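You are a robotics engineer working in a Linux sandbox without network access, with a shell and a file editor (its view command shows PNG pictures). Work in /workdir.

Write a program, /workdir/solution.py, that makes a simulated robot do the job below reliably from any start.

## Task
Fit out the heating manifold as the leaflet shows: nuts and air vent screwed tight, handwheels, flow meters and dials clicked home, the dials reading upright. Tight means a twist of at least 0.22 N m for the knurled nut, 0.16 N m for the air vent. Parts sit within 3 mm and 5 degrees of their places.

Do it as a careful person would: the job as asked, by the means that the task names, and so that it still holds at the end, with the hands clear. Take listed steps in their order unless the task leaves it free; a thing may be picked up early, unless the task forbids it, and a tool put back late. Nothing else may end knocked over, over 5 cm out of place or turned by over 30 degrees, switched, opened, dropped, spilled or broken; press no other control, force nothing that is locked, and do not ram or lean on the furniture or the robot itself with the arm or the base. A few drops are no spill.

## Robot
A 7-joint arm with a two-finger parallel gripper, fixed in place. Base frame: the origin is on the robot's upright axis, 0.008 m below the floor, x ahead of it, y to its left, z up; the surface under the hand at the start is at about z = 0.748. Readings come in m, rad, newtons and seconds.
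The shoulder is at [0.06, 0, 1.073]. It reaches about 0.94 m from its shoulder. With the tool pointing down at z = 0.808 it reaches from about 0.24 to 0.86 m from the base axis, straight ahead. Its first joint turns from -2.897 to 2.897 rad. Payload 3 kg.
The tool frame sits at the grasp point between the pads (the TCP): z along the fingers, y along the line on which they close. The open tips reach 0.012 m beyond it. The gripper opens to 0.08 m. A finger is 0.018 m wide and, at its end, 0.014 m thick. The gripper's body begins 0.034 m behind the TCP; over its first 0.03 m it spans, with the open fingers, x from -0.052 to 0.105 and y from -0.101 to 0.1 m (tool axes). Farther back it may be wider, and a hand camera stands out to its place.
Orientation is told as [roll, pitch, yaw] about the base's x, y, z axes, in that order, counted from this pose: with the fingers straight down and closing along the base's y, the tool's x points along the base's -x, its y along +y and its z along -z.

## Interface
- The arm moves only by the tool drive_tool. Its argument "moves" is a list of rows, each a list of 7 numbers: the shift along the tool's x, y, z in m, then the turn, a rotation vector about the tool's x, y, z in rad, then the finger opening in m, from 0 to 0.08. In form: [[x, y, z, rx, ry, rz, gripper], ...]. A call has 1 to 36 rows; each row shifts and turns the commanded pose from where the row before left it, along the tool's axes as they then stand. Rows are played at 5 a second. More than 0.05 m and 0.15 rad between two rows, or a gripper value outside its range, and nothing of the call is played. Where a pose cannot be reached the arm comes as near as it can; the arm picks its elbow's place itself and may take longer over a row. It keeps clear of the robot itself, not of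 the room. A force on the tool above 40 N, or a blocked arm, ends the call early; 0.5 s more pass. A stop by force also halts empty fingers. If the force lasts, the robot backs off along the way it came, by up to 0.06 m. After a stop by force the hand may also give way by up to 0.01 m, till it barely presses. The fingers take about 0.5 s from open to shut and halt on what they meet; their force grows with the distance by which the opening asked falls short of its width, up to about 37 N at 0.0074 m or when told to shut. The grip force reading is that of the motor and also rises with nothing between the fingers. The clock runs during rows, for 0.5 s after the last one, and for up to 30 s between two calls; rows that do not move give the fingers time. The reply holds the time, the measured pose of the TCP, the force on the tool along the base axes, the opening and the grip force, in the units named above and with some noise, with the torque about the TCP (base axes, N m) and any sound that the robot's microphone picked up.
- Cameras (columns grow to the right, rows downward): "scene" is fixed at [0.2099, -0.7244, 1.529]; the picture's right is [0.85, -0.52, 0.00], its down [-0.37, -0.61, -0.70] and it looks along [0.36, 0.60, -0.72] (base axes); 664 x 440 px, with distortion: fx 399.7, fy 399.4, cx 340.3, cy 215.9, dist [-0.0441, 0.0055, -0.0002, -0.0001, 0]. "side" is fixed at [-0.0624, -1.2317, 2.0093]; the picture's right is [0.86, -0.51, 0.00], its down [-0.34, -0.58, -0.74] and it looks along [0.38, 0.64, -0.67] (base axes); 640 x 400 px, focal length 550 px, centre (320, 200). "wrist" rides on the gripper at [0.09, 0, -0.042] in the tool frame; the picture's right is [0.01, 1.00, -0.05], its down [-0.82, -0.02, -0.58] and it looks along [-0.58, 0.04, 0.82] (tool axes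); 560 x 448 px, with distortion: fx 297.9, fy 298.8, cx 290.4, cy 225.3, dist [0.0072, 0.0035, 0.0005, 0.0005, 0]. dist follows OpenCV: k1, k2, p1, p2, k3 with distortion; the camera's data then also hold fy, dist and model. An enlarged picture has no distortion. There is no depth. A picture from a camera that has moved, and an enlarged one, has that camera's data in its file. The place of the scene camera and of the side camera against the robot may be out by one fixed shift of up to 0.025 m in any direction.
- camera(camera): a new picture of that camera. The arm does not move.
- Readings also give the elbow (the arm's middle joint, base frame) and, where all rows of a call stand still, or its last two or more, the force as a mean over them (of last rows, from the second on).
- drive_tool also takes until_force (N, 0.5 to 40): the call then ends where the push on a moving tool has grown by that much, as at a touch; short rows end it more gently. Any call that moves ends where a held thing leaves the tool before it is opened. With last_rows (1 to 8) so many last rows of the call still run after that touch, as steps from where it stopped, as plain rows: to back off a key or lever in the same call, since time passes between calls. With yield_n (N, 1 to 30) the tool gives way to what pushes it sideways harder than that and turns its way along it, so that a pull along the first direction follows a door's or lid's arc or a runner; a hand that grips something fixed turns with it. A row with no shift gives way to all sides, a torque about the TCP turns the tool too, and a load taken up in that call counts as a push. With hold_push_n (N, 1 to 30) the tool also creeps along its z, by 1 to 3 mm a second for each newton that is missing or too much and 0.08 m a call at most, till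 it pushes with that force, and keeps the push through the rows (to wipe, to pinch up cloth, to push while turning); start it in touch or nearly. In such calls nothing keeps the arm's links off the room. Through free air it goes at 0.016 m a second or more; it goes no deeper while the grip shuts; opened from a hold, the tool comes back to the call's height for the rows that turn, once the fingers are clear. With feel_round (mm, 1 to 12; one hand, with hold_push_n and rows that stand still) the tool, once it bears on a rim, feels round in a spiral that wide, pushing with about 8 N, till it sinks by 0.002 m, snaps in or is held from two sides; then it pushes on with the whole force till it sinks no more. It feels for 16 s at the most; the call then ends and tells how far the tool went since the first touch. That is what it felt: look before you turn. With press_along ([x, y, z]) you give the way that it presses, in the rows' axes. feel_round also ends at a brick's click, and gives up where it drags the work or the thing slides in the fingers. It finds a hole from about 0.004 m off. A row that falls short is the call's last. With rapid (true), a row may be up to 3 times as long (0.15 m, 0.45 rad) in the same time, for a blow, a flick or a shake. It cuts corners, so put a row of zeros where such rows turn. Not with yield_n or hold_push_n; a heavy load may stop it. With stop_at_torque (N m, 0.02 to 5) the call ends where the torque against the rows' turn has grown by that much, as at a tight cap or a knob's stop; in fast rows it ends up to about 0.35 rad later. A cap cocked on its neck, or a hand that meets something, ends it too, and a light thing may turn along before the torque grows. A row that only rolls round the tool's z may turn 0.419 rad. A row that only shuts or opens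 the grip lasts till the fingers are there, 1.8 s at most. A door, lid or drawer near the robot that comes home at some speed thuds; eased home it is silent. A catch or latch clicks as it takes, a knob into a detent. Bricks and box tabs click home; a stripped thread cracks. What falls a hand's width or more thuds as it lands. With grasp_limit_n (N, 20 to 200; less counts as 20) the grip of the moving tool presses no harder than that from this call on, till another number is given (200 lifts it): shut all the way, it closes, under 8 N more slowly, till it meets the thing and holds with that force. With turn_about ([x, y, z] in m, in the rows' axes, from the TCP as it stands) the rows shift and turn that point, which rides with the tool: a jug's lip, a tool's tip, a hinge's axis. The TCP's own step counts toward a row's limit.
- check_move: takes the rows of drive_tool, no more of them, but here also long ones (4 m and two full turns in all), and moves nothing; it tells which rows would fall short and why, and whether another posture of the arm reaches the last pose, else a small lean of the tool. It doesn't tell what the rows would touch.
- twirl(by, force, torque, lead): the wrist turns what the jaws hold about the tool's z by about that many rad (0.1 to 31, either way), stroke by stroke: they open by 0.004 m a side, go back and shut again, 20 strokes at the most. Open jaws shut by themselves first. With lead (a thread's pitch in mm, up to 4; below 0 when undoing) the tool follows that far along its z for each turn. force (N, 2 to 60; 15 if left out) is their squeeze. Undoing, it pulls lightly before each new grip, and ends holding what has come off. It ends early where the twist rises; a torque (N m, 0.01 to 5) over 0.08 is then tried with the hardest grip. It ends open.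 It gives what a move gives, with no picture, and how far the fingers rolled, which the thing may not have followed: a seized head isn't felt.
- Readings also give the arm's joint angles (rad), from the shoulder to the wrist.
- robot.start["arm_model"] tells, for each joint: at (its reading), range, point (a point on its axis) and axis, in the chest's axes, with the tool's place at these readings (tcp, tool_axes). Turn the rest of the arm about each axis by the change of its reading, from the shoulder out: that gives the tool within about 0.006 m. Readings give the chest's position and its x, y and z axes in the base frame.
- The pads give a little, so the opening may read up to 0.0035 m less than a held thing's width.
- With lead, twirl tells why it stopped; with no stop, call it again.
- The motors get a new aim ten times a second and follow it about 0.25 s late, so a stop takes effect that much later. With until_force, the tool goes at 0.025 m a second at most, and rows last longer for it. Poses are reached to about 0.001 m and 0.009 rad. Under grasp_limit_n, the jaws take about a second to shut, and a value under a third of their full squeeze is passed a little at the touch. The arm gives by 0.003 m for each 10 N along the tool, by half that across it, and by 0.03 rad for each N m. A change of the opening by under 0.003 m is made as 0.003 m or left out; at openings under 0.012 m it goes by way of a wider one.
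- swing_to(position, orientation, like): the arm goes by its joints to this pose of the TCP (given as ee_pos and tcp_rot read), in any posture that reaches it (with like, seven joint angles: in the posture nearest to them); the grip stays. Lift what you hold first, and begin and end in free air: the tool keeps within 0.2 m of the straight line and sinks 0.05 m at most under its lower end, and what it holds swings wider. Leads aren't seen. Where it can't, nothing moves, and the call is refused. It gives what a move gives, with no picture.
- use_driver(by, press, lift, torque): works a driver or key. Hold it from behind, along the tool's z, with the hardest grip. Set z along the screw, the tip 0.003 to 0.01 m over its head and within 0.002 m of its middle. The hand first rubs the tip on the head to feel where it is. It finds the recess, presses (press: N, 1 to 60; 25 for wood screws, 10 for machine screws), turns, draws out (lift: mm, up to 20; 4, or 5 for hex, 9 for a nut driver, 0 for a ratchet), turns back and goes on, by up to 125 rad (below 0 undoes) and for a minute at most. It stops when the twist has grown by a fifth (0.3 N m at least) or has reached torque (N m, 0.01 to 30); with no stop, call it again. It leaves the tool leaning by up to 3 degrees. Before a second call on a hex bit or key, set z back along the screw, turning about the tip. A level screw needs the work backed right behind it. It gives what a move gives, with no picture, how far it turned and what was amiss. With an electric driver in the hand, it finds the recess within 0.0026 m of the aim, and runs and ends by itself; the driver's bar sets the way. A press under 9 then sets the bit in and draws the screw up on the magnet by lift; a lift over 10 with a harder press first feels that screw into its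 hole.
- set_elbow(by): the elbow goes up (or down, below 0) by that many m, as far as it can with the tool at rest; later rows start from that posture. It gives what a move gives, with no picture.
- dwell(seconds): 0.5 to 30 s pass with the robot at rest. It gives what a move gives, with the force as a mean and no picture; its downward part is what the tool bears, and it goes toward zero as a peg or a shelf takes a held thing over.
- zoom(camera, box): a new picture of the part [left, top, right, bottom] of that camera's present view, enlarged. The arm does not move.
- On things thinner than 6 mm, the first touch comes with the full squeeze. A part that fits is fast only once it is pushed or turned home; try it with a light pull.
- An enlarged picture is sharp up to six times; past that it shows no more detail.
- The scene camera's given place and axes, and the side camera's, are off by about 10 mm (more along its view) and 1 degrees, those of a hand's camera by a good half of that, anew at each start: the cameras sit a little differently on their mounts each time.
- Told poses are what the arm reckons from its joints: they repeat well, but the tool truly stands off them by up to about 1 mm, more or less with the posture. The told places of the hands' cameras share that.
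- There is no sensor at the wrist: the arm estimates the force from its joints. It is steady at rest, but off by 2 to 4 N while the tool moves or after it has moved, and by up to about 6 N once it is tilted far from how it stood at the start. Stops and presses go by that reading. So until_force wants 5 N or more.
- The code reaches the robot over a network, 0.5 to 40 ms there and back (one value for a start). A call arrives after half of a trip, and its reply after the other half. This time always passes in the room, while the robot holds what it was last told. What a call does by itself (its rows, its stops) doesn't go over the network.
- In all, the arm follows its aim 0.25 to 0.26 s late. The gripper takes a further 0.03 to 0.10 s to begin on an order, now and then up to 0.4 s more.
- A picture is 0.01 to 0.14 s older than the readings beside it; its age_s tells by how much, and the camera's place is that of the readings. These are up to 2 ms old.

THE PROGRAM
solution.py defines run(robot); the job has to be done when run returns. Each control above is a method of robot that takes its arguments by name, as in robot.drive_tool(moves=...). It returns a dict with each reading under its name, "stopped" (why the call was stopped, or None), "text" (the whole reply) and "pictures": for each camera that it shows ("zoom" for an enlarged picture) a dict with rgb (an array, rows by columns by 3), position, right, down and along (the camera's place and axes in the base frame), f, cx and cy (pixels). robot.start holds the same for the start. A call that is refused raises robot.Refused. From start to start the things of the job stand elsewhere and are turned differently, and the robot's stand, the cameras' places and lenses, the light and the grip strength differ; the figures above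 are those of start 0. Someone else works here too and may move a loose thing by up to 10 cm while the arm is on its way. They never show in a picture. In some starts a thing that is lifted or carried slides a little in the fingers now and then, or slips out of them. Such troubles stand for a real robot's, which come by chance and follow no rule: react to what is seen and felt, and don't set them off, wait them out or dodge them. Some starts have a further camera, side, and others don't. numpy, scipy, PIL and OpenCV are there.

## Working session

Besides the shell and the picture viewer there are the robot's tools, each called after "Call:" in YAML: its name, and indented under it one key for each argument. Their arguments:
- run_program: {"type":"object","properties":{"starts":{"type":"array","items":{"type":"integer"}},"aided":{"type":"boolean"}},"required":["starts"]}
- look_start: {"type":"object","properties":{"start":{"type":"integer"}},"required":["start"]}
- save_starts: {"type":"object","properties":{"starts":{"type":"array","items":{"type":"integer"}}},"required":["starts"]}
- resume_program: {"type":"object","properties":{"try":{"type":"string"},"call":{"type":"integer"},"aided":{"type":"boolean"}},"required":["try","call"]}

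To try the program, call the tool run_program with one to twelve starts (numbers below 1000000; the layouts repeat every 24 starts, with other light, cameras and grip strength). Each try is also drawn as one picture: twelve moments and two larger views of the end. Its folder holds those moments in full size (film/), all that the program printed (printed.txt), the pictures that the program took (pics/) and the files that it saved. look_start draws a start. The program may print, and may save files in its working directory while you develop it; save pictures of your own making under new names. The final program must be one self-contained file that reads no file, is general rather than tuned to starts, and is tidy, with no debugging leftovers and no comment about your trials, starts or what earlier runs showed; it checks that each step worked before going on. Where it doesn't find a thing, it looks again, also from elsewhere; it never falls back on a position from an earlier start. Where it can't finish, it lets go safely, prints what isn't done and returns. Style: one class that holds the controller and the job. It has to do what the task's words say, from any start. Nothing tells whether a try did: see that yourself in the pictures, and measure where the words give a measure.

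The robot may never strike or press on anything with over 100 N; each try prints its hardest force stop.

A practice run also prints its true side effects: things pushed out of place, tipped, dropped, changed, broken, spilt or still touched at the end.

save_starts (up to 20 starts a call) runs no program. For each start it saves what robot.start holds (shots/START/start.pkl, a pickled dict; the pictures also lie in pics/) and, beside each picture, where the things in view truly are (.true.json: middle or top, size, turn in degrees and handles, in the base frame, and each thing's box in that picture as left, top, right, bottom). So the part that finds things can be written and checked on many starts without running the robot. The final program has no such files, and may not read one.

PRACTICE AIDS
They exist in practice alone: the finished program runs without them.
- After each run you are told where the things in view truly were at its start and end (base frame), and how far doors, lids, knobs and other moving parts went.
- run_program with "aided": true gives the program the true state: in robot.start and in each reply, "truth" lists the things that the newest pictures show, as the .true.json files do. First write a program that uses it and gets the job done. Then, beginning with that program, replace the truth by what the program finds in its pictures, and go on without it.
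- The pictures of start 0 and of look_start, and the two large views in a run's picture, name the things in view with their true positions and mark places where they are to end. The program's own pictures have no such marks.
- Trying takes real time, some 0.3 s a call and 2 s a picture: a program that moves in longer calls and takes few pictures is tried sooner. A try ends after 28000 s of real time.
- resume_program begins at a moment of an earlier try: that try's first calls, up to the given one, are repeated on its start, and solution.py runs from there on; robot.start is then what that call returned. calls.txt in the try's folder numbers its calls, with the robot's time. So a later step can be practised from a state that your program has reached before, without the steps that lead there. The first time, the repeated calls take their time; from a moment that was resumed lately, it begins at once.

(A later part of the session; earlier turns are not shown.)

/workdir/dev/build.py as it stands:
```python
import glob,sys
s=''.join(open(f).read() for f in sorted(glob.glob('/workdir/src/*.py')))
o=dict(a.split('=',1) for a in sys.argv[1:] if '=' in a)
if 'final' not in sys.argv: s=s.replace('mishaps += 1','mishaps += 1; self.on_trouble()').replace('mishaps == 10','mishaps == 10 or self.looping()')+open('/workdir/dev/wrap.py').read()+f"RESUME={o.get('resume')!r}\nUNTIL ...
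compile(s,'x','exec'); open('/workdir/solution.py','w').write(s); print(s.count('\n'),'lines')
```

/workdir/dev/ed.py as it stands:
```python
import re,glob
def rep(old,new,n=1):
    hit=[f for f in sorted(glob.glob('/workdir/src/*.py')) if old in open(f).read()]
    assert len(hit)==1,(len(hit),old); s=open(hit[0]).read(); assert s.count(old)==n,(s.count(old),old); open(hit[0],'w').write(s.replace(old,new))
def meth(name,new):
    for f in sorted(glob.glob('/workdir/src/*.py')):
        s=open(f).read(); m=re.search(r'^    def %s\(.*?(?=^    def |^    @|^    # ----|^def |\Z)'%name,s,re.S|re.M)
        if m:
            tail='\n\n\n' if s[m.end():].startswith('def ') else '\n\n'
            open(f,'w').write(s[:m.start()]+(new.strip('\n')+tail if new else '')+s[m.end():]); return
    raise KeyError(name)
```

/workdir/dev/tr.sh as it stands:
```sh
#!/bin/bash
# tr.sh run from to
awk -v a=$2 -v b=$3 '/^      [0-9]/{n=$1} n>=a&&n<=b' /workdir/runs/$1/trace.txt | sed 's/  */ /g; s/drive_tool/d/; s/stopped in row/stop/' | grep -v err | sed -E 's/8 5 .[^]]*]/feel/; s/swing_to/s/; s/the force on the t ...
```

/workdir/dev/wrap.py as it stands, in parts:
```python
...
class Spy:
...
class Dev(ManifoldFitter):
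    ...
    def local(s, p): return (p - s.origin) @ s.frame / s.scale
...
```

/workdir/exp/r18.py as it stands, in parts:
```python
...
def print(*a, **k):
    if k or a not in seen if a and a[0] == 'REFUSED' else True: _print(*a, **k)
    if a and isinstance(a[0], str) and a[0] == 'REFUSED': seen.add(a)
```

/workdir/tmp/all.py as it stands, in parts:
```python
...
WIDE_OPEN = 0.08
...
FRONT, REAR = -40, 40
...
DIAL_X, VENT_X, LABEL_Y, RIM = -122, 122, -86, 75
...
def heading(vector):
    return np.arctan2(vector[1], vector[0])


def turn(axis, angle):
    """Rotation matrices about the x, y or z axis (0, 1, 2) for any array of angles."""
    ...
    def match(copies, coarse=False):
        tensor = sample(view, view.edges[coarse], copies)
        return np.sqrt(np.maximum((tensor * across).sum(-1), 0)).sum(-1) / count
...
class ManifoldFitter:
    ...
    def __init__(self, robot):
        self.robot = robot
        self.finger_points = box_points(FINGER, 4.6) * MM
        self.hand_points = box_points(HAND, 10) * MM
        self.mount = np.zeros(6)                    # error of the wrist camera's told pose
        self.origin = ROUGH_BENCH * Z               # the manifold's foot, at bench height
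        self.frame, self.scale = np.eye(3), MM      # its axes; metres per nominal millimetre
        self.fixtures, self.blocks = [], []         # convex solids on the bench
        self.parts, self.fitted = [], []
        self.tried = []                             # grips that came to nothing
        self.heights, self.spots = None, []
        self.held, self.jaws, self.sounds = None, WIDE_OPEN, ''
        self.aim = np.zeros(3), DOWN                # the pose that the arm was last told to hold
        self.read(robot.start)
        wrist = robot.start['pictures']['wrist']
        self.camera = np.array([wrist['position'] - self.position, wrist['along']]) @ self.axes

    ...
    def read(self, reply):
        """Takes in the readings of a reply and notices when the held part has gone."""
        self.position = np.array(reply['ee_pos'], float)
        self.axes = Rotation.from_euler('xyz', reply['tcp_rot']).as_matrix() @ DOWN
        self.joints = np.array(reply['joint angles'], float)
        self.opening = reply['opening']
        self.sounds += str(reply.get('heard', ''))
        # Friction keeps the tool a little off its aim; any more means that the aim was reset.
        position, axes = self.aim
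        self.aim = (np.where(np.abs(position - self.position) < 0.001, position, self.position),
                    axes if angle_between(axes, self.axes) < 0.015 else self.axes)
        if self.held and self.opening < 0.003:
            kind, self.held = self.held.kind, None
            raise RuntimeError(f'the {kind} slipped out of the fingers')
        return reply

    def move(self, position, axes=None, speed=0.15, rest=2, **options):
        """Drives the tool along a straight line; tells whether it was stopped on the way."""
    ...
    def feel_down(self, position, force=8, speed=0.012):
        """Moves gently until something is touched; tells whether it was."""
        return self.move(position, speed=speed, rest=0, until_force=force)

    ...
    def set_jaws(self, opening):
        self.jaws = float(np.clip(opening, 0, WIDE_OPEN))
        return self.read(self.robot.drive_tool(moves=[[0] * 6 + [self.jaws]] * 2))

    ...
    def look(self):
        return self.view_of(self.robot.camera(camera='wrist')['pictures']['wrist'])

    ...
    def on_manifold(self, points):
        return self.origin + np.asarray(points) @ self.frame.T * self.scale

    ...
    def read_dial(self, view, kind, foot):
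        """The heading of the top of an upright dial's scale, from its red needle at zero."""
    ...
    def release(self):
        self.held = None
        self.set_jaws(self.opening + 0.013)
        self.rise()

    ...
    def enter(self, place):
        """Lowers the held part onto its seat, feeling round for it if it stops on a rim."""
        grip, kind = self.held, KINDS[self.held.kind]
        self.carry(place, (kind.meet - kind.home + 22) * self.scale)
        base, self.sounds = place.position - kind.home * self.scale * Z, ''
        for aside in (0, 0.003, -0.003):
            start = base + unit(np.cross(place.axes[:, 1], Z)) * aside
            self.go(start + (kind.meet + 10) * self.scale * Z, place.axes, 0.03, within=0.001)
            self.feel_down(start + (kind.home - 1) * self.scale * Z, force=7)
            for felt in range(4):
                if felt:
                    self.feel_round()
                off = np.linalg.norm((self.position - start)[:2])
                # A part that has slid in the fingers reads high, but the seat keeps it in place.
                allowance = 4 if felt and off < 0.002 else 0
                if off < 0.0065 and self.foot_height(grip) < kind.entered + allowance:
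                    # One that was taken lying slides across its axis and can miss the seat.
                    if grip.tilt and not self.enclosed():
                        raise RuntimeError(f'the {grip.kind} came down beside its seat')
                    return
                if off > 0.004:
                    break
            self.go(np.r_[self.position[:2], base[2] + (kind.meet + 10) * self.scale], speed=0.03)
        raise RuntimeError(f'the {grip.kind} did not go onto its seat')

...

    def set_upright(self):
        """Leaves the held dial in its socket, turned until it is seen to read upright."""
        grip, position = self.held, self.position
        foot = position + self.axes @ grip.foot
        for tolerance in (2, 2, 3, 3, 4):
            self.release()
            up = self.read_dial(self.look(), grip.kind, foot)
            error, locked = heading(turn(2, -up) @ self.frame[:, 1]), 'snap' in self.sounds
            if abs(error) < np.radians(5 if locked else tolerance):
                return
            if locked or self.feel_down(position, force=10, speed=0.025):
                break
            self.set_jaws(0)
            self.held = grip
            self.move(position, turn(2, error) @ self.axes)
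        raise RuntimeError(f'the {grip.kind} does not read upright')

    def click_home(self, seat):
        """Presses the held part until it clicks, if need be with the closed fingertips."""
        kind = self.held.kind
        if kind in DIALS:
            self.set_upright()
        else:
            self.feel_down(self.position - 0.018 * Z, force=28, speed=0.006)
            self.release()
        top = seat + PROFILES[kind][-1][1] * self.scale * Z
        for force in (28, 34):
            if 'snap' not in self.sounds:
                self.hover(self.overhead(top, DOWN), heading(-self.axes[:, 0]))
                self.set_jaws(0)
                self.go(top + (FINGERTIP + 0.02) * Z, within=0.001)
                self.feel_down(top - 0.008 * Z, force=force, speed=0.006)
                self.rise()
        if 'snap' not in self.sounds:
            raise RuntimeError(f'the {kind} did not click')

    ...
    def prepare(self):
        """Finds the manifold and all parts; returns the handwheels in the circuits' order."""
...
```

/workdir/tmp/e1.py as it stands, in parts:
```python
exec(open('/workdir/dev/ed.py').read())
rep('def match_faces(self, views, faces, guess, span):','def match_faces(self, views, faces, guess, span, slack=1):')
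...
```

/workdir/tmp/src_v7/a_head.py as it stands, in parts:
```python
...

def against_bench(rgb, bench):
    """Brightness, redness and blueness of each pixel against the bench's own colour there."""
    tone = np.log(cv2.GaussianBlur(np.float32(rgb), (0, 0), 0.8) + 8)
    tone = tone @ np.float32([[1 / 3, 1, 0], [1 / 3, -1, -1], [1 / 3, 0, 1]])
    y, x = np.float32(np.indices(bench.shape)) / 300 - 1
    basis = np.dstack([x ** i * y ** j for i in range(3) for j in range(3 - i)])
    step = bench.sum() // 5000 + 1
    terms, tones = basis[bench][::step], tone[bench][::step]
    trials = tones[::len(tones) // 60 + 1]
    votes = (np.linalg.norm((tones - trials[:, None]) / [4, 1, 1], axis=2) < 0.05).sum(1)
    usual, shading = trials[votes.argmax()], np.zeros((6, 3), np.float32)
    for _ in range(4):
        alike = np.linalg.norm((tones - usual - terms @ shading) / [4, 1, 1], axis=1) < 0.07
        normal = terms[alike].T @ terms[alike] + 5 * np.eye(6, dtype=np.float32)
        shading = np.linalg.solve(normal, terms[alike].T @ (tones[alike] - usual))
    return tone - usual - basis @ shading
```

```bash
cd /workdir && cat > exp/x12.py <<'E'
def run(robot):
    f = Dev(Spy(robot)); f.prepare(); f.held = None; f.jaws = 0.055
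    seat = f.on_manifold([DIAL_X, FRONT, 61]); kind = 'thermometer'
    def err(foot):
        up = f.read_dial(f.look(), kind, foot); e = heading(turn(2, -up) @ f.frame[:, 1]); print('err', np.degrees(e)); return e
    e = err(seat)
    p = seat + 34 * f.scale * Z
    print(f.feel_down(p, force=10, speed=0.025))
    print(f.set_jaws(0)['opening'])
    for k in range(1, 9):
        f.move(p + 0.0015 * k * Z, speed=0.01)
        r = f.set_jaws(0); print(k, f.local(f.position), r['force'], r['opening'], r.get('heard'), f.sounds)
    f.move(f.position, turn(2, e) @ f.axes)
    f.sounds = ''
    print(f.feel_down(p + 0.004 * Z, force=6, speed=0.006), f.local(f.position), f.sounds)
    f.release(); err(seat + 0.004 * Z); print(f.sounds)
E
python dev/build.py extra=exp/x12.py resume=/workdir/runs/054_start152/state14.pkl
```

```text
1610 lines
```

Call:
resume_program:
  try: "054_start152"
  call: 359

```text
start 152: the program ran to its end; ended at 1160 s after 27 calls; force stops 0; side effects: none; picture: runs/055_start152/film.png
truly, at the start (base frame, m): valve insert middle [0.619, -0.129, 0.767], turned 115.0 degrees; valve insert middle [0.683, 0.054, 0.767], turned -70.0 degrees; valve insert middle [0.84, -0.271, 0.767], turned -72.0 degrees; knurled nut middle [0.884, -0.037, 0.752], turned -41.0 degrees; knurled nut middle [0.767, -0.338, 0.752], turned -29.0 degrees; knurled nut middle [0.671, -0.116, 0.752], turned -153.0 degrees; blue handwheel middle [0.168, -0.558, 0.756], turned -136.0 degrees; green handwheel middle [0.277, -0.573, 0.756], turned -109.0 degrees; yellow handwheel middle [0.323, -0.563, 0.756], turned -132.0 degrees; flow meter middle [0.15, -0.709, 0.756], turned 1.0 degrees; flow meter middle [0.242, -0.523, 0.756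], turned 90.0 degrees; flow meter middle [0.223, -0.743, 0.756], turned 15.0 degrees; pressure gauge middle [0.545, -0.49, 0.764], turned 94.0 degrees; dial thermometer middle [0.124, -0.589, 0.764], turned 77.0 degrees; air vent middle [0.06, -0.658, 0.76], turned 136.0 degrees
truly, at the end (base frame, m): valve insert middle [0.566, -0.38, 0.823], turned 165.0 degrees; valve insert middle [0.526, -0.419, 0.823], turned -54.0 degrees; valve insert middle [0.485, -0.457, 0.823], turned -85.0 degrees; knurled nut middle [0.485, -0.458, 0.816], turned 61.0 degrees; knurled nut middle [0.526, -0.419, 0.816], turned -44.0 degrees; knurled nut middle [0.566, -0.38, 0.816], turned 111.0 degrees; blue handwheel middle [0.566, -0.38, 0.845], turned -63.0 degrees; green handwheel middle [0.526, -0.419, 0.845], turned -86.0 degrees; yellow handwheel middle [0.485, -0.458, 0.845], turned 58.0 degrees; flow meter middle [0.515, -0.326, 0.828], turned 129.0 degrees; flow meter middle [0.474, -0.364, 0.828], turned -177.0 degrees; flow meter middle [0.433, -0.403, 0.828], turned -149.0 degrees; pressure gauge middle [0.609, -0.34, 0.821], turned -137.0 degrees; dial thermometer middle [0.557, -0.287, 0.831], turned -137.0 degrees; air vent middle [0.443, -0.498, 0.828], turned 125.0 degrees; valve block middle [0.814, -0.203, 0.754], turned 176.0 degrees
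err -8.038667121878444
False
0.0396
1 [-121.2  -39.5   95.6] [-0.5, -0.6, -2.8] 0.0396 None snap
2 [-121.2  -39.5   95.6] [-0.8, -0.6, -5.9] 0.0396 None snap
3 [-121.2  -39.5   95.7] [2.1, -2.2, -14.8] 0.0396 None snap
heard pop 11
4 [-122.   -40.2  107.9] [0.2, -1.0, -1.2] 0.0396 None snappop
5 [-121.6  -39.2  104.9] [-1.1, -0.5, 5.5] 0.0396 None snappop
6 [-121.6  -39.2  104.9] [-1.1, -0.6, 5.6] 0.0396 None snappop
7 [-121.6  -39.2  104.9] [-0.7, -0.4, 3.4] 0.0396 None snappop
8 [-121.7  -39.3  106.8] [-0.3, -0.8, -0.5] 0.0396 None snappop
True [-121.3  -39.1  105.2] 
err -0.8440437669205658
```

```bash
cd /workdir && cp -r src tmp/src_v8 && cat > tmp/e.py <<'E'
exec(open('dev/ed.py').read())
meth('set_upright', '''
    def set_upright(self, seat):
        """Leaves the held dial in its socket, turned until it is seen to read upright."""
        grip = self.held
        for tolerance in (2, 2, 3, 3, 4, 4):
            position = seat - self.axes @ grip.foot if self.clicked else self.position
            self.release()
            up = self.read_dial(self.look(), grip.kind, position + self.axes @ grip.foot)
            error = heading(turn(2, -up) @ self.frame[:, 1])
            if abs(error) < np.radians(4 if self.clicked else tolerance):
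                return
            if self.feel_down(position, force=10, speed=0.025):
                break
            self.set_jaws(0)
            self.held = grip
            if self.clicked:    # it went home too early, and turns only once out of its catch
                self.move(position + 0.013 * Z, speed=0.01)
                if self.clicked:
                    self.release()
                    break
                self.feel_down(position + 0.006 * Z, force=6, speed=0.006)
            self.move(self.position, turn(2, error) @ self.axes)
        raise RuntimeError(f'the {grip.kind} does not read upright')
''')
rep("self.set_upright()", "self.set_upright(seat)")
rep("if 'snap' not in self.sounds:", "if not self.clicked:", 2)
rep("base, self.sounds = place.position - kind.home * self.scale * Z, ''", "base, self.clicked = place.position - kind.home * self.scale * Z, False")
rep("self.held, self.jaws, self.sounds = None, WIDE_OPEN, ''", "self.held, self.jaws, self.clicked = None, WIDE_OPEN, False")
rep("""        self.sounds += str(reply.get('heard', ''))
""", """        heard = str(reply.get('heard', ''))
        self.clicked = 'snap' in heard or self.clicked and 'pop' not in heard
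""")
E
python tmp/e.py; grep -n sounds src/* dev/*.py | head; python dev/build.py resume=/workdir/runs/054_start152/state14.pkl; grep -n STEP runs/054_start152/trace.txt | tail -2
```

```text
1601 lines
528:STEP 13 pressure gauge (-122, 40) after call 313 t 1025.6
564:STEP 14 thermometer (-122, -40) after call 335 t 1068.6
```

Call:
resume_program:
  try: "054_start152"
  call: 335

```text
start 152: the program ran to its end; ended at 1147 s after 37 calls; force stops 0; side effects: none; picture: runs/056_start152/film.png
truly, at the start (base frame, m): valve insert middle [0.619, -0.129, 0.767], turned 115.0 degrees; valve insert middle [0.683, 0.054, 0.767], turned -70.0 degrees; valve insert middle [0.84, -0.271, 0.767], turned -72.0 degrees; knurled nut middle [0.884, -0.037, 0.752], turned -41.0 degrees; knurled nut middle [0.767, -0.338, 0.752], turned -29.0 degrees; knurled nut middle [0.671, -0.116, 0.752], turned -153.0 degrees; blue handwheel middle [0.168, -0.558, 0.756], turned -136.0 degrees; green handwheel middle [0.277, -0.573, 0.756], turned -109.0 degrees; yellow handwheel middle [0.323, -0.563, 0.756], turned -132.0 degrees; flow meter middle [0.15, -0.709, 0.756], turned 1.0 degrees; flow meter middle [0.242, -0.523, 0.756], turned 90.0 degrees; flow meter middle [0.223, -0.743, 0.756], turned 15.0 degrees; pressure gauge middle [0.545, -0.49, 0.764], turned 94.0 degrees; dial thermometer middle [0.124, -0.589, 0.764], turned 77.0 degrees; air vent middle [0.06, -0.658, 0.76], turned 136.0 degrees
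truly, at the end (base frame, m): valve insert middle [0.566, -0.38, 0.823], turned 165.0 degrees; valve insert middle [0.526, -0.419, 0.823], turned -54.0 degrees; valve insert middle [0.485, -0.457, 0.823], turned -85.0 degrees; knurled nut middle [0.485, -0.458, 0.816], turned 61.0 degrees; knurled nut middle [0.526, -0.419, 0.816], turned -44.0 degrees; knurled nut middle [0.566, -0.38, 0.816], turned 111.0 degrees; blue handwheel middle [0.566, -0.38, 0.845], turned -63.0 degrees; green handwheel middle [0.526, -0.419, 0.845], turned -86.0 degrees; yellow handwheel middle [0.485, -0.458, 0.845], turned 58.0 degrees; flow meter middle [0.515, -0.326, 0.828], turned 129.0 degrees; flow meter middle [0.474, -0.364, 0.828], turned -177.0 degrees; flow meter middle [0.433, -0.403, 0.828], turned -149.0 degrees; pressure gauge middle [0.609, -0.34, 0.821], turned -137.0 degrees; dial thermometer middle [0.557, -0.286, 0.821], turned -136.0 degrees; air vent middle [0.443, -0.498, 0.828], turned 125.0 degrees; valve block middle [0.814, -0.203, 0.754], turned 176.0 degrees
|Tf fitted 15 t 1147 real 65 cpu 3 yaw -136.6
```

```bash
cd /workdir && dev/tr.sh 056_start152 12 40 190
```

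```text
 12 1085.3 d 6 [48.6 -4.2 -0.3 0. 0. 2.2] > [ 124.5 -587.9 837.6] F [-1.5, 1.3, -0.6] Mz -0.1 o 0.0552 0.1 
 13 1088.5 d 13 [ 0. 0. 60.1 0. 0. 0. ] 10 > [ 124.7 -588.3 777.5] F [0.1, -0.5, 0.5] Mz -0.08 o 0.0552 0.0 
 14 1089.6 d 2 [0. 0. 0. 0. 0. 0.] > [ 124.6 -588.2 777.5] F [0.1, -0.5, 0.4] Mz -0.08 o 0.0399 40.9 
 15 1091.9 d 9 [ -0.1 0.2 -163.3 0. 0. 0. ] > [ 124.3 -587.8 940.9] F [-1.2, 0.8, -0.6] Mz -0.18 o 0.0396 40.8 
 16 1099.0 s [-0.52, 0.24, 0.0, 2.12, 0.0, 0.79, 1.57] 0.04 > [ 556.6 -286.1 941.4] F [-2.0, -1.8, -0.6] Mz -0.07 o 0.0396 41.3 
 17 1100.8 d 6 [ 0. 0. 73. 0. 0. 0.] > [ 556.7 -286.2 867.9] F [-0.2, -1.5, -0.2] Mz -0.04 o 0.0396 41.4 
 18 1102.1 d 4 [ 0. 0. 11.2 0. 0. 0. ] > [ 556.6 -286.3 856.5] F [0.0, 0.0, 0.7] Mz -0.03 o 0.0396 40.9 
 19 1103.9 d 10 [ 0. 0. 23.3 0. 0. 0. ] 7 > [ 556.8 -285.9 847.3] F [0.1, -0.3, -4.3] Mz 0.02 o 0.0396 40.8 stop 6: touch
 foot [-122.2 -40. 74.9] True
 20 1121.1 d 5 [0. 0. 0. 0. 0. 0.] feel > [ 556.8 -285.4 842.2] F [-4.7, -5.2, 7.1] Mz 0.09 o 0.0396 40.9 {'the tool went since the first touch': [-0.0001, 0.0005, -0.0037]}
 feels 1 [-122. -40. 69.5]
 21 1122.6 d 2 [0. 0. 0. 0. 0. 0.] > [ 556.9 -285.4 842.2] F [-0.9, -0.5, -0.9] Mz -0.04 o 0.0525 0.0 
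 22 1124.5 d 7 [ -1.1 0.7 -98.6 0. 0. 0. ] > [ 556.4 -282.6 936.1] F [-1.1, 0.3, 0.5] Mz -0.11 o 0.0525 0.0 
 23 1124.5 camera wrist >
 24 1124.5 zoom wrist [222, 150, 382, 278] >
 25 1129.1 d 19 [-1. 0.4 93.9 0. 0. 0. ] 10 > [ 556.5 -284.1 841.7] F [-0.7, -2.0, 0.9] Mz 0.01 o 0.0525 0.0 
 26 1130.7 d 2 [0. 0. 0. 0. 0. 0.] > [ 556.9 -284.4 842.1] F [1.5, -1.7, 0.6] Mz 0.01 o 0.0396 41.1 
 27 1132.1 d 4 [ -0.2 0.2 0.1 7.7 5.2 129.9] > [ 557.4 -284.4 842.3] F [2.6, -1.5, 0.2] Mz 0.21 o 0.0396 41.0 
 28 1133.0 d 2 [0. 0. 0. 0. 0. 0.] > [ 556.1 -284.8 842.4] F [-1.0, -0.7, 0.3] Mz -0.07 o 0.0525 0.1 
 29 1134.9 d 7 [ -1.8 -0.1 -98.7 0. 0. 0. ] > [ 556. -285.7 941.2] F [0.5, 0.2, -0.5] Mz -0.07 o 0.0525 0.0 
 30 1134.9 camera wrist >
 31 1134.9 zoom wrist [221, 137, 381, 265] >
 32 1136.0 s [-0.52, 0.24, -0.0, 2.12, 0.0, 0.79, 1.66] 0.01 > [ 556.9 -286.4 941.3] F [-1.5, -0.8, -1.5] Mz -0.1 o 0.0525 0.1 
 33 1137.1 d 2 [0. 0. 0. 0. 0. 0.] > [ 557.2 -286. 941.2] F [0.0, -0.4, -0.7] Mz -0.09 o 0.0 28.1 
 34 1138.7 d 5 [ 0. 0. 69.8 0. 0. 0. ] > [ 557.1 -285.9 871.6] F [-1.0, -1.5, -0.3] Mz -0.08 o 0.0 27.9 
 35 1145.1 d 34 [ 0. 0. 40. 0. 0. 0.] 28 > [ 557.7 -286.2 851.3] F [-2.3, 0.3, 2.2] Mz -0.09 o 0.0 28.2 stop 30: touch
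 36 1146.8 d 6 [ 0.3 0.8 -89.5 0. 0. 0. ] > [ 557. -286.1 940.5] F [0.5, -1.6, -1.7] Mz -0.12 o 0.0 27.8 
```

```bash
cd /workdir && cat > tmp/st.py <<'E'
import glob,re
for f in sorted(glob.glob('runs/04[04]_*/trace.txt')+glob.glob('runs/05[04]_*/trace.txt')):
    L=open(f).read().split('STEP ')
    out=[]
    for blk in L[1:]:
        if not re.match(r'1[34] ',blk): continue
        i=blk.rfind('feels'); t=blk[i:]
        m=re.match(r'feels (\d) \[(.*?)\]',t)
        if not m: continue
        turns=[float(x.split()[5])*0.0573 for x in re.findall(r'drive_tool \d+ \[([^\]]*)\]',t) if abs(float(x.split()[5]))>25]
        early='snap' in blk[:i]
        out.append('%s f%s z%s %s %s'%(blk[3:8],m[1],m[2].split()[2],'EARLY' if early else '',['%.1f'%a for a in turns]))
    print(f[5:17],out)
E
python tmp/st.py
```

```text
040_start15/ []
044_start36/ ["press f1 z62.2  ['-4.8']", 'therm f1 z66.1  []']
044_start37/ ['press f0 z62.5  []', 'therm f0 z62.  []']
044_start38/ ['press f0 z61.6  []', 'therm f0 z65.8  []']
044_start39/ ['press f0 z61.6  []', 'therm f1 z64.8  []']
044_start40/ ['press f0 z62.  []', 'therm f0 z66.  []']
044_start41/ ['press f0 z61.9  []', 'therm f0 z62.3  []']
044_start42/ ['press f0 z61.5  []', 'therm f0 z62.  []']
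044_start43/ ['press f0 z61.9  []', 'therm f1 z64.9  []']
044_start44/ ['press f0 z62.2  []', 'therm f0 z62.  []']
044_start45/ []
044_start46/ ['press f0 z62.1  []', 'therm f1 z65.9  []']
044_start47/ ["press f0 z64.6  ['-5.8']", 'therm f0 z62.  []']
050_start60/ ['press f0 z61.8  []', 'therm f1 z65.7  []']
050_start61/ ['press f0 z61.9  []', 'therm f0 z62.1  []']
050_start62/ ['press f0 z61.9  []', 'therm f0 z65.8  []']
050_start63/ ['press f0 z61.2  []', 'therm f1 z66.5  []']
050_start64/ ['press f0 z62.1  []', 'therm f1 z61.4 EARLY []']
050_start65/ ['press f0 z62.4  []', 'therm f0 z62.4  []']
050_start66/ ['press f0 z62.2  []', 'therm f0 z62.  []']
050_start67/ ['press f0 z62.2  []', 'therm f0 z65.9  []']
050_start68/ ["press f0 z62.3  ['-3.8']", "therm f0 z62.4  ['4.3']"]
050_start69/ ['press f0 z62.1  []', 'therm f0 z62.5  []']
050_start70/ ["press f1 z60.8  ['2.4']", 'therm f1 z65.8  []']
050_start71/ ['press f0 z62.  []']
054_start144 ['press f1 z62.1  []', 'therm f0 z62.1  []']
054_start145 ['press f0 z61.7  []', 'therm f0 z61.9  []']
054_start146 ['press f0 z62.  []', 'therm f0 z62.2  []']
054_start147 ['press f1 z62.  []', 'therm f0 z62.1  []']
054_start148 ['press f0 z62.1  []', 'therm f0 z62.1  []']
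054_start149 ['press f0 z62.1  []', 'therm f0 z62.  []']
054_start150 ['press f0 z62.1  []', "therm f0 z62.4  ['5.0']"]
054_start151 ['press f0 z62.1  []', 'therm f0 z66.1  []']
054_start152 ['press f0 z62.6  []', 'therm f3 z68.6 EARLY []']
054_start153 ['press f0 z62.2  []', 'therm f1 z65.5  []']
054_start154 ['press f0 z62.  []', 'therm f1 z65.6  []']
054_start155 ['press f1 z61.9  []', 'therm f0 z62.1  []']
```

```bash
cd /workdir && cat > exp/x12.py <<'E'
def run(robot):
    f = Dev(Spy(robot)); f.prepare(); f.jaws = 0
    seat = f.on_manifold([DIAL_X, FRONT, 61])
    f.held = Record(kind='thermometer', foot=np.array([0, 0, 34.5 * f.scale])); print(f.clicked)
    f.click_home(seat); print('done', f.clicked)
E
python dev/build.py extra=exp/x12.py resume=/workdir/runs/054_start152/state14.pkl
```

```text
1606 lines
```

Call:
resume_program:
  try: "054_start152"
  call: 357

```text
start 152: the program ran to its end; ended at 1136 s after 10 calls; force stops 0; side effects: none; picture: runs/057_start152/film.png
truly, at the start (base frame, m): valve insert middle [0.619, -0.129, 0.767], turned 115.0 degrees; valve insert middle [0.683, 0.054, 0.767], turned -70.0 degrees; valve insert middle [0.84, -0.271, 0.767], turned -72.0 degrees; knurled nut middle [0.884, -0.037, 0.752], turned -41.0 degrees; knurled nut middle [0.767, -0.338, 0.752], turned -29.0 degrees; knurled nut middle [0.671, -0.116, 0.752], turned -153.0 degrees; blue handwheel middle [0.168, -0.558, 0.756], turned -136.0 degrees; green handwheel middle [0.277, -0.573, 0.756], turned -109.0 degrees; yellow handwheel middle [0.323, -0.563, 0.756], turned -132.0 degrees; flow meter middle [0.15, -0.709, 0.756], turned 1.0 degrees; flow meter middle [0.242, -0.523, 0.756], turned 90.0 degrees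; flow meter middle [0.223, -0.743, 0.756], turned 15.0 degrees; pressure gauge middle [0.545, -0.49, 0.764], turned 94.0 degrees; dial thermometer middle [0.124, -0.589, 0.764], turned 77.0 degrees; air vent middle [0.06, -0.658, 0.76], turned 136.0 degrees
truly, at the end (base frame, m): valve insert middle [0.566, -0.38, 0.823], turned 165.0 degrees; valve insert middle [0.526, -0.419, 0.823], turned -54.0 degrees; knurled nut middle [0.485, -0.458, 0.816], turned 61.0 degrees; knurled nut middle [0.526, -0.419, 0.816], turned -44.0 degrees; knurled nut middle [0.566, -0.38, 0.816], turned 111.0 degrees; blue handwheel middle [0.566, -0.38, 0.845], turned -63.0 degrees; green handwheel middle [0.526, -0.419, 0.845], turned -86.0 degrees; yellow handwheel middle [0.485, -0.458, 0.845], turned 58.0 degrees; flow meter middle [0.515, -0.326, 0.828], turned 129.0 degrees; flow meter middle [0.474, -0.364, 0.828], turned -177.0 degrees; flow meter middle [0.433, -0.403, 0.828], turned -149.0 degrees; pressure gauge middle [0.609, -0.34, 0.821], turned -137.0 degrees; dial thermometer middle [0.557, -0.286, 0.821], turned -136.0 degrees; air vent middle [0.443, -0.498, 0.828], turned 125.0 degrees; valve block middle [0.814, -0.203, 0.754], turned 176.0 degrees; leaflet middle [0.621, -0.666, 0.882], turned -129.0 degrees
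False
done True
```

```bash
cd /workdir && dev/tr.sh 057_start152 1 40 230
```

```text
 1 1122.5 d 2 [0. 0. 0. 0. 0. 0.] > [ 556.2 -285.2 838. ] F [0.0, 2.0, -0.9] Mz -0.11 o 0.0528 0.1 
 2 1124.4 d 7 [ 0.5 3. -102.7 0. 0. 0. ] > [ 557. -285.6 940.7] F [-0.8, 0.7, 0.6] Mz -0.11 o 0.0528 0.2 
 3 1124.4 camera wrist >
 4 1124.4 zoom wrist [215, 136, 375, 264] >
 5 1125.4 s [-0.52, 0.24, -0.0, 2.12, 0.0, 0.79, 1.56] 0.01 > [ 557.3 -285.6 940.6] F [-1.0, 0.8, -0.1] Mz -0.09 o 0.0528 0.0 
 6 1126.8 d 2 [0. 0. 0. 0. 0. 0.] > [ 556.6 -286. 940.7] F [-0.3, 0.2, 1.0] Mz -0.08 o 0.0 28.6 
 7 1128.3 d 5 [ 0. 0. 69.8 0. 0. 0. ] > [ 556.8 -286.3 871. ] F [-1.5, -0.2, 0.9] Mz -0.09 o 0.0 28.1 
 8 1134.7 d 34 [ 0. 0. 40. 0. 0. 0.] 28 > [ 557.5 -286.3 851.5] F [0.6, 0.2, 4.1] Mz 0.0 o 0.0 28.6 stop 29: touch
 9 1136.4 d 6 [ 0. 0.7 -89.3 0. 0. 0. ] > [ 557.1 -286.7 940. ] F [-0.7, -0.5, -1.3] Mz -0.05 o 0.0 28.7 
```

```bash
cd /workdir && cat > exp/x12.py <<'E'
def run(robot):
    f = Dev(Spy(robot)); f.prepare(); f.jaws = 0.055; f.held = None
    seat = f.on_manifold([DIAL_X, FRONT, 61])
    f.feel_down(seat + 40 * f.scale * Z, force=10, speed=0.025); f.set_jaws(0)
    f.held = Record(kind='thermometer', foot=np.array([0, 0, 34.5 * f.scale])); f.clicked = True
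    f.click_home(seat); print('done', f.clicked)
E
python dev/build.py extra=exp/x12.py resume=/workdir/runs/054_start152/state14.pkl
```

```text
1607 lines
```

Call:
resume_program:
  try: "054_start152"
  call: 359

```text
start 152: the program ran to its end; ended at 1167 s after 21 calls; force stops 0; side effects: none; picture: runs/058_start152/film.png
truly, at the start (base frame, m): valve insert middle [0.619, -0.129, 0.767], turned 115.0 degrees; valve insert middle [0.683, 0.054, 0.767], turned -70.0 degrees; valve insert middle [0.84, -0.271, 0.767], turned -72.0 degrees; knurled nut middle [0.884, -0.037, 0.752], turned -41.0 degrees; knurled nut middle [0.767, -0.338, 0.752], turned -29.0 degrees; knurled nut middle [0.671, -0.116, 0.752], turned -153.0 degrees; blue handwheel middle [0.168, -0.558, 0.756], turned -136.0 degrees; green handwheel middle [0.277, -0.573, 0.756], turned -109.0 degrees; yellow handwheel middle [0.323, -0.563, 0.756], turned -132.0 degrees; flow meter middle [0.15, -0.709, 0.756], turned 1.0 degrees; flow meter middle [0.242, -0.523, 0.756], turned 90.0 degrees; flow meter middle [0.223, -0.743, 0.756], turned 15.0 degrees; pressure gauge middle [0.545, -0.49, 0.764], turned 94.0 degrees; dial thermometer middle [0.124, -0.589, 0.764], turned 77.0 degrees; air vent middle [0.06, -0.658, 0.76], turned 136.0 degrees
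truly, at the end (base frame, m): valve insert middle [0.566, -0.38, 0.823], turned 165.0 degrees; valve insert middle [0.526, -0.419, 0.823], turned -54.0 degrees; knurled nut middle [0.485, -0.458, 0.816], turned 61.0 degrees; knurled nut middle [0.526, -0.419, 0.816], turned -44.0 degrees; knurled nut middle [0.566, -0.38, 0.816], turned 111.0 degrees; blue handwheel middle [0.566, -0.38, 0.845], turned -63.0 degrees; green handwheel middle [0.526, -0.419, 0.845], turned -86.0 degrees; yellow handwheel middle [0.485, -0.458, 0.845], turned 58.0 degrees; flow meter middle [0.515, -0.326, 0.828], turned 129.0 degrees; flow meter middle [0.474, -0.364, 0.828], turned -177.0 degrees; flow meter middle [0.433, -0.403, 0.828], turned -149.0 degrees; pressure gauge middle [0.609, -0.34, 0.821], turned -137.0 degrees; dial thermometer middle [0.557, -0.286, 0.821], turned -137.0 degrees; air vent middle [0.443, -0.498, 0.828], turned 125.0 degrees; leaflet middle [0.621, -0.666, 0.882], turned -129.0 degrees
heard pop 9
done True
```

```bash
cd /workdir && dev/tr.sh 058_start152 1 40 230
```

```text
 1 1135.1 d 21 [ 1.3 0.2 100.9 0. 0. 0. ] 10 > [ 556.4 -286.4 840.1] F [-0.2, -1.3, 1.5] Mz -0.01 o 0.0555 0.0 
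 2 1136.7 d 2 [0. 0. 0. 0. 0. 0.] > [ 556.7 -286.5 840.4] F [-0.8, -0.9, 1.1] Mz 0.02 o 0.0396 40.8 
 3 1137.9 d 2 [0. 0. 0. 0. 0. 0.] > [ 556.7 -286.5 840.3] F [-0.7, -0.8, 1.0] Mz 0.03 o 0.0525 0.0 
 4 1139.8 d 7 [ -0.9 -1.1 -100.9 0. 0. 0. ] > [ 556.5 -287.1 940.5] F [-0.8, 1.5, -0.2] Mz -0.07 o 0.0525 0.2 
 5 1139.8 camera wrist >
 6 1139.8 zoom wrist [222, 131, 382, 259] >
 7 1145.0 d 22 [ 1. 1.5 106. 0. 0. 0. ] 10 > [ 557.7 -286.2 834.9] F [-0.1, -1.0, 0.3] Mz -0.08 o 0.0525 0.0 
 8 1146.1 d 2 [0. 0. 0. 0. 0. 0.] > [ 557.3 -286. 834.8] F [-0.4, -0.8, -0.1] Mz -0.12 o 0.0396 41.6 
 9 1148.4 d 9 [ 0. -0.2 -13. 0. 0. 0. ] > [ 557.2 -286.1 847.5] F [-1.5, 0.1, -1.8] Mz -0.16 o 0.0396 41.4 {'heard': 'pop'}
 10 1150.3 d 6 [0. 0.1 7. 0. 0. 0. ] 6 > [ 557.5 -286.3 844.1] F [-0.8, 0.2, -0.3] Mz -0.04 o 0.0396 40.8 stop 6: touch
 foot [-122. -39.6 71. ] True
 11 1151.7 d 4 [ -0.1 0.4 0. 0.4 1.7 141. ] > [ 557.4 -286.3 844.3] F [-0.5, 0.9, 0.6] Mz 0.0 o 0.0396 41.0 
 12 1152.8 d 2 [0. 0. 0. 0. 0. 0.] > [ 557.3 -286.3 844.3] F [-0.5, 1.1, 0.3] Mz -0.05 o 0.0528 0.1 
 13 1154.7 d 7 [ -0.4 -1.3 -96.7 0. 0. 0. ] > [ 557. -286.9 940.7] F [-0.9, -1.4, -0.8] Mz -0.1 o 0.0528 0.1 
 14 1154.7 camera wrist >
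 15 1154.7 zoom wrist [221, 141, 381, 269] >
 16 1155.8 s [-0.52, 0.24, -0.0, 2.12, 0.0, 0.79, 1.66] 0.01 > [ 556.6 -286. 941.1] F [-1.3, -0.9, 0.1] Mz -0.08 o 0.0528 0.1 
 17 1157.2 d 2 [0. 0. 0. 0. 0. 0.] > [ 556.7 -285.9 941.2] F [-1.5, -0.5, 0.0] Mz -0.07 o 0.0 29.4 
 18 1158.7 d 5 [ 0. 0. 69.8 0. 0. 0. ] > [ 556.9 -286. 871. ] F [-1.8, 0.4, 0.5] Mz -0.02 o 0.0 29.4 
 19 1165.0 d 34 [ 0. 0. 40. 0. 0. 0.] 28 > [ 556.9 -285.2 851.5] F [-2.4, 1.5, 6.7] Mz 0.02 o 0.0 29.3 stop 29: touch
 20 1166.7 d 6 [ 0.6 -0.4 -89.3 0. 0. 0. ] > [ 556.8 -285.1 940.3] F [-1.2, -0.4, -1.4] Mz -0.05 o 0.0 28.9 
```

```bash
cd /workdir && python dev/build.py final && awk 'length>100{print FILENAME": "FNR": "length}' solution.py; python -m pyflakes solution.py 2>&1 | head; python - <<'E'
import ast,re,collections
s=open('/workdir/solution.py').read(); t=ast.parse(s)
words=collections.Counter(re.findall(r'[A-Za-z_]\w*',s))
for n in ast.walk(t):
    if isinstance(n,ast.FunctionDef):
        if words[n.name]<2: print('unused fn',n.name)
        st={x.id for x in ast.walk(n) if isinstance(x,ast.Name) and isinstance(x.ctx,ast.Store)}|{a.arg for a in n.args.args}
        ld={x.id for x in ast.walk(n) if isinstance(x,ast.Name) and isinstance(x.ctx,ast.Load)}
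        if st-ld-{'_','self'}: print(n.name,st-ld-{'_','self'})
        if not ast.get_docstring(n): print('nodoc',n.name,end='; ')
for n in t.body:
    if isinstance(n,ast.Assign):
        for x in ast.walk(n):
            if isinstance(x,ast.Name) and isinstance(x.ctx,ast.Store) and words[x.id]<2: print('unused',x.id)
E
grep -n " $" solution.py | head; grep -n -i -E "trial|start [0-9]|debug|earlier" solution.py | head -20
```

```text
1513 lines
python3.13: No module named pyflakes
nodoc unit; nodoc heading; nodoc rotation; nodoc angle_between; nodoc rotated; nodoc box_corners; nodoc project; nodoc in_picture; nodoc odds_at; nodoc run; nodoc match; unused fn __init__
nodoc __init__; nodoc feel_round; nodoc set_jaws; nodoc rise; nodoc swing; nodoc look; nodoc visit; nodoc match_colours; nodoc credible; nodoc on_manifold; nodoc fingers; nodoc release; nodoc run; nodoc placed; nodoc evidence; nodoc evidence; nodoc score; nodoc rating; nodoc moved; nodoc errors; nodoc agreement; nodoc score; nodoc near; 183:        trials = best[random.integers(len(best), size=size)]
184:        trials = np.r_[best, trials + random.uniform(-1, 1, trials.shape) * span]
185:        scores = np.concatenate([score(trials[i:i + 500]) for i in range(0, len(trials), 500)])
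186:        best = trials[np.argsort(-scores)[:max(3, size // 60)]]
354:    trials = tones[::len(tones) // 60 + 1]
355:    votes = (np.linalg.norm((tones - trials[:, None]) / [4, 1, 1], axis=2) < 0.05).sum(1)
356:    usual, shading = trials[votes.argmax()], np.zeros((6, 3), np.float32)
711:        trials = []
717:                trials.append(self.match_colours(view, kind, tilt, [x, y, 0], np.pi * lying))
719:                    reverse = trials[-1].pose + [0, 0, np.pi]
720:                    trials.append(self.match_colours(view, kind, tilt, reverse, 0.4))
721:        trials.sort(key=lambda part: -part.evidence)
722:        rivals = [part for part in trials[1:10] if part.evidence > 0.55 * trials[0].evidence]
723:        return sorted((self.match_edges(view, part) for part in trials[:1] + rivals),
```

```bash
cd /workdir && python - <<'E'
import re
s=open('src/a_head.py').read()
i=s.index('def against_bench')
s=s[:i].replace('trials','draws')+s[i:].replace('trials','picks')
open('src/a_head.py','w').write(s)
s=open('src/c_see.py').read().replace('trials','fits'); open('src/c_see.py','w').write(s)
E
python dev/build.py final; grep -c trial solution.py; cp solution.py tmp/final_v9.py
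```

```text
1513 lines
0
```

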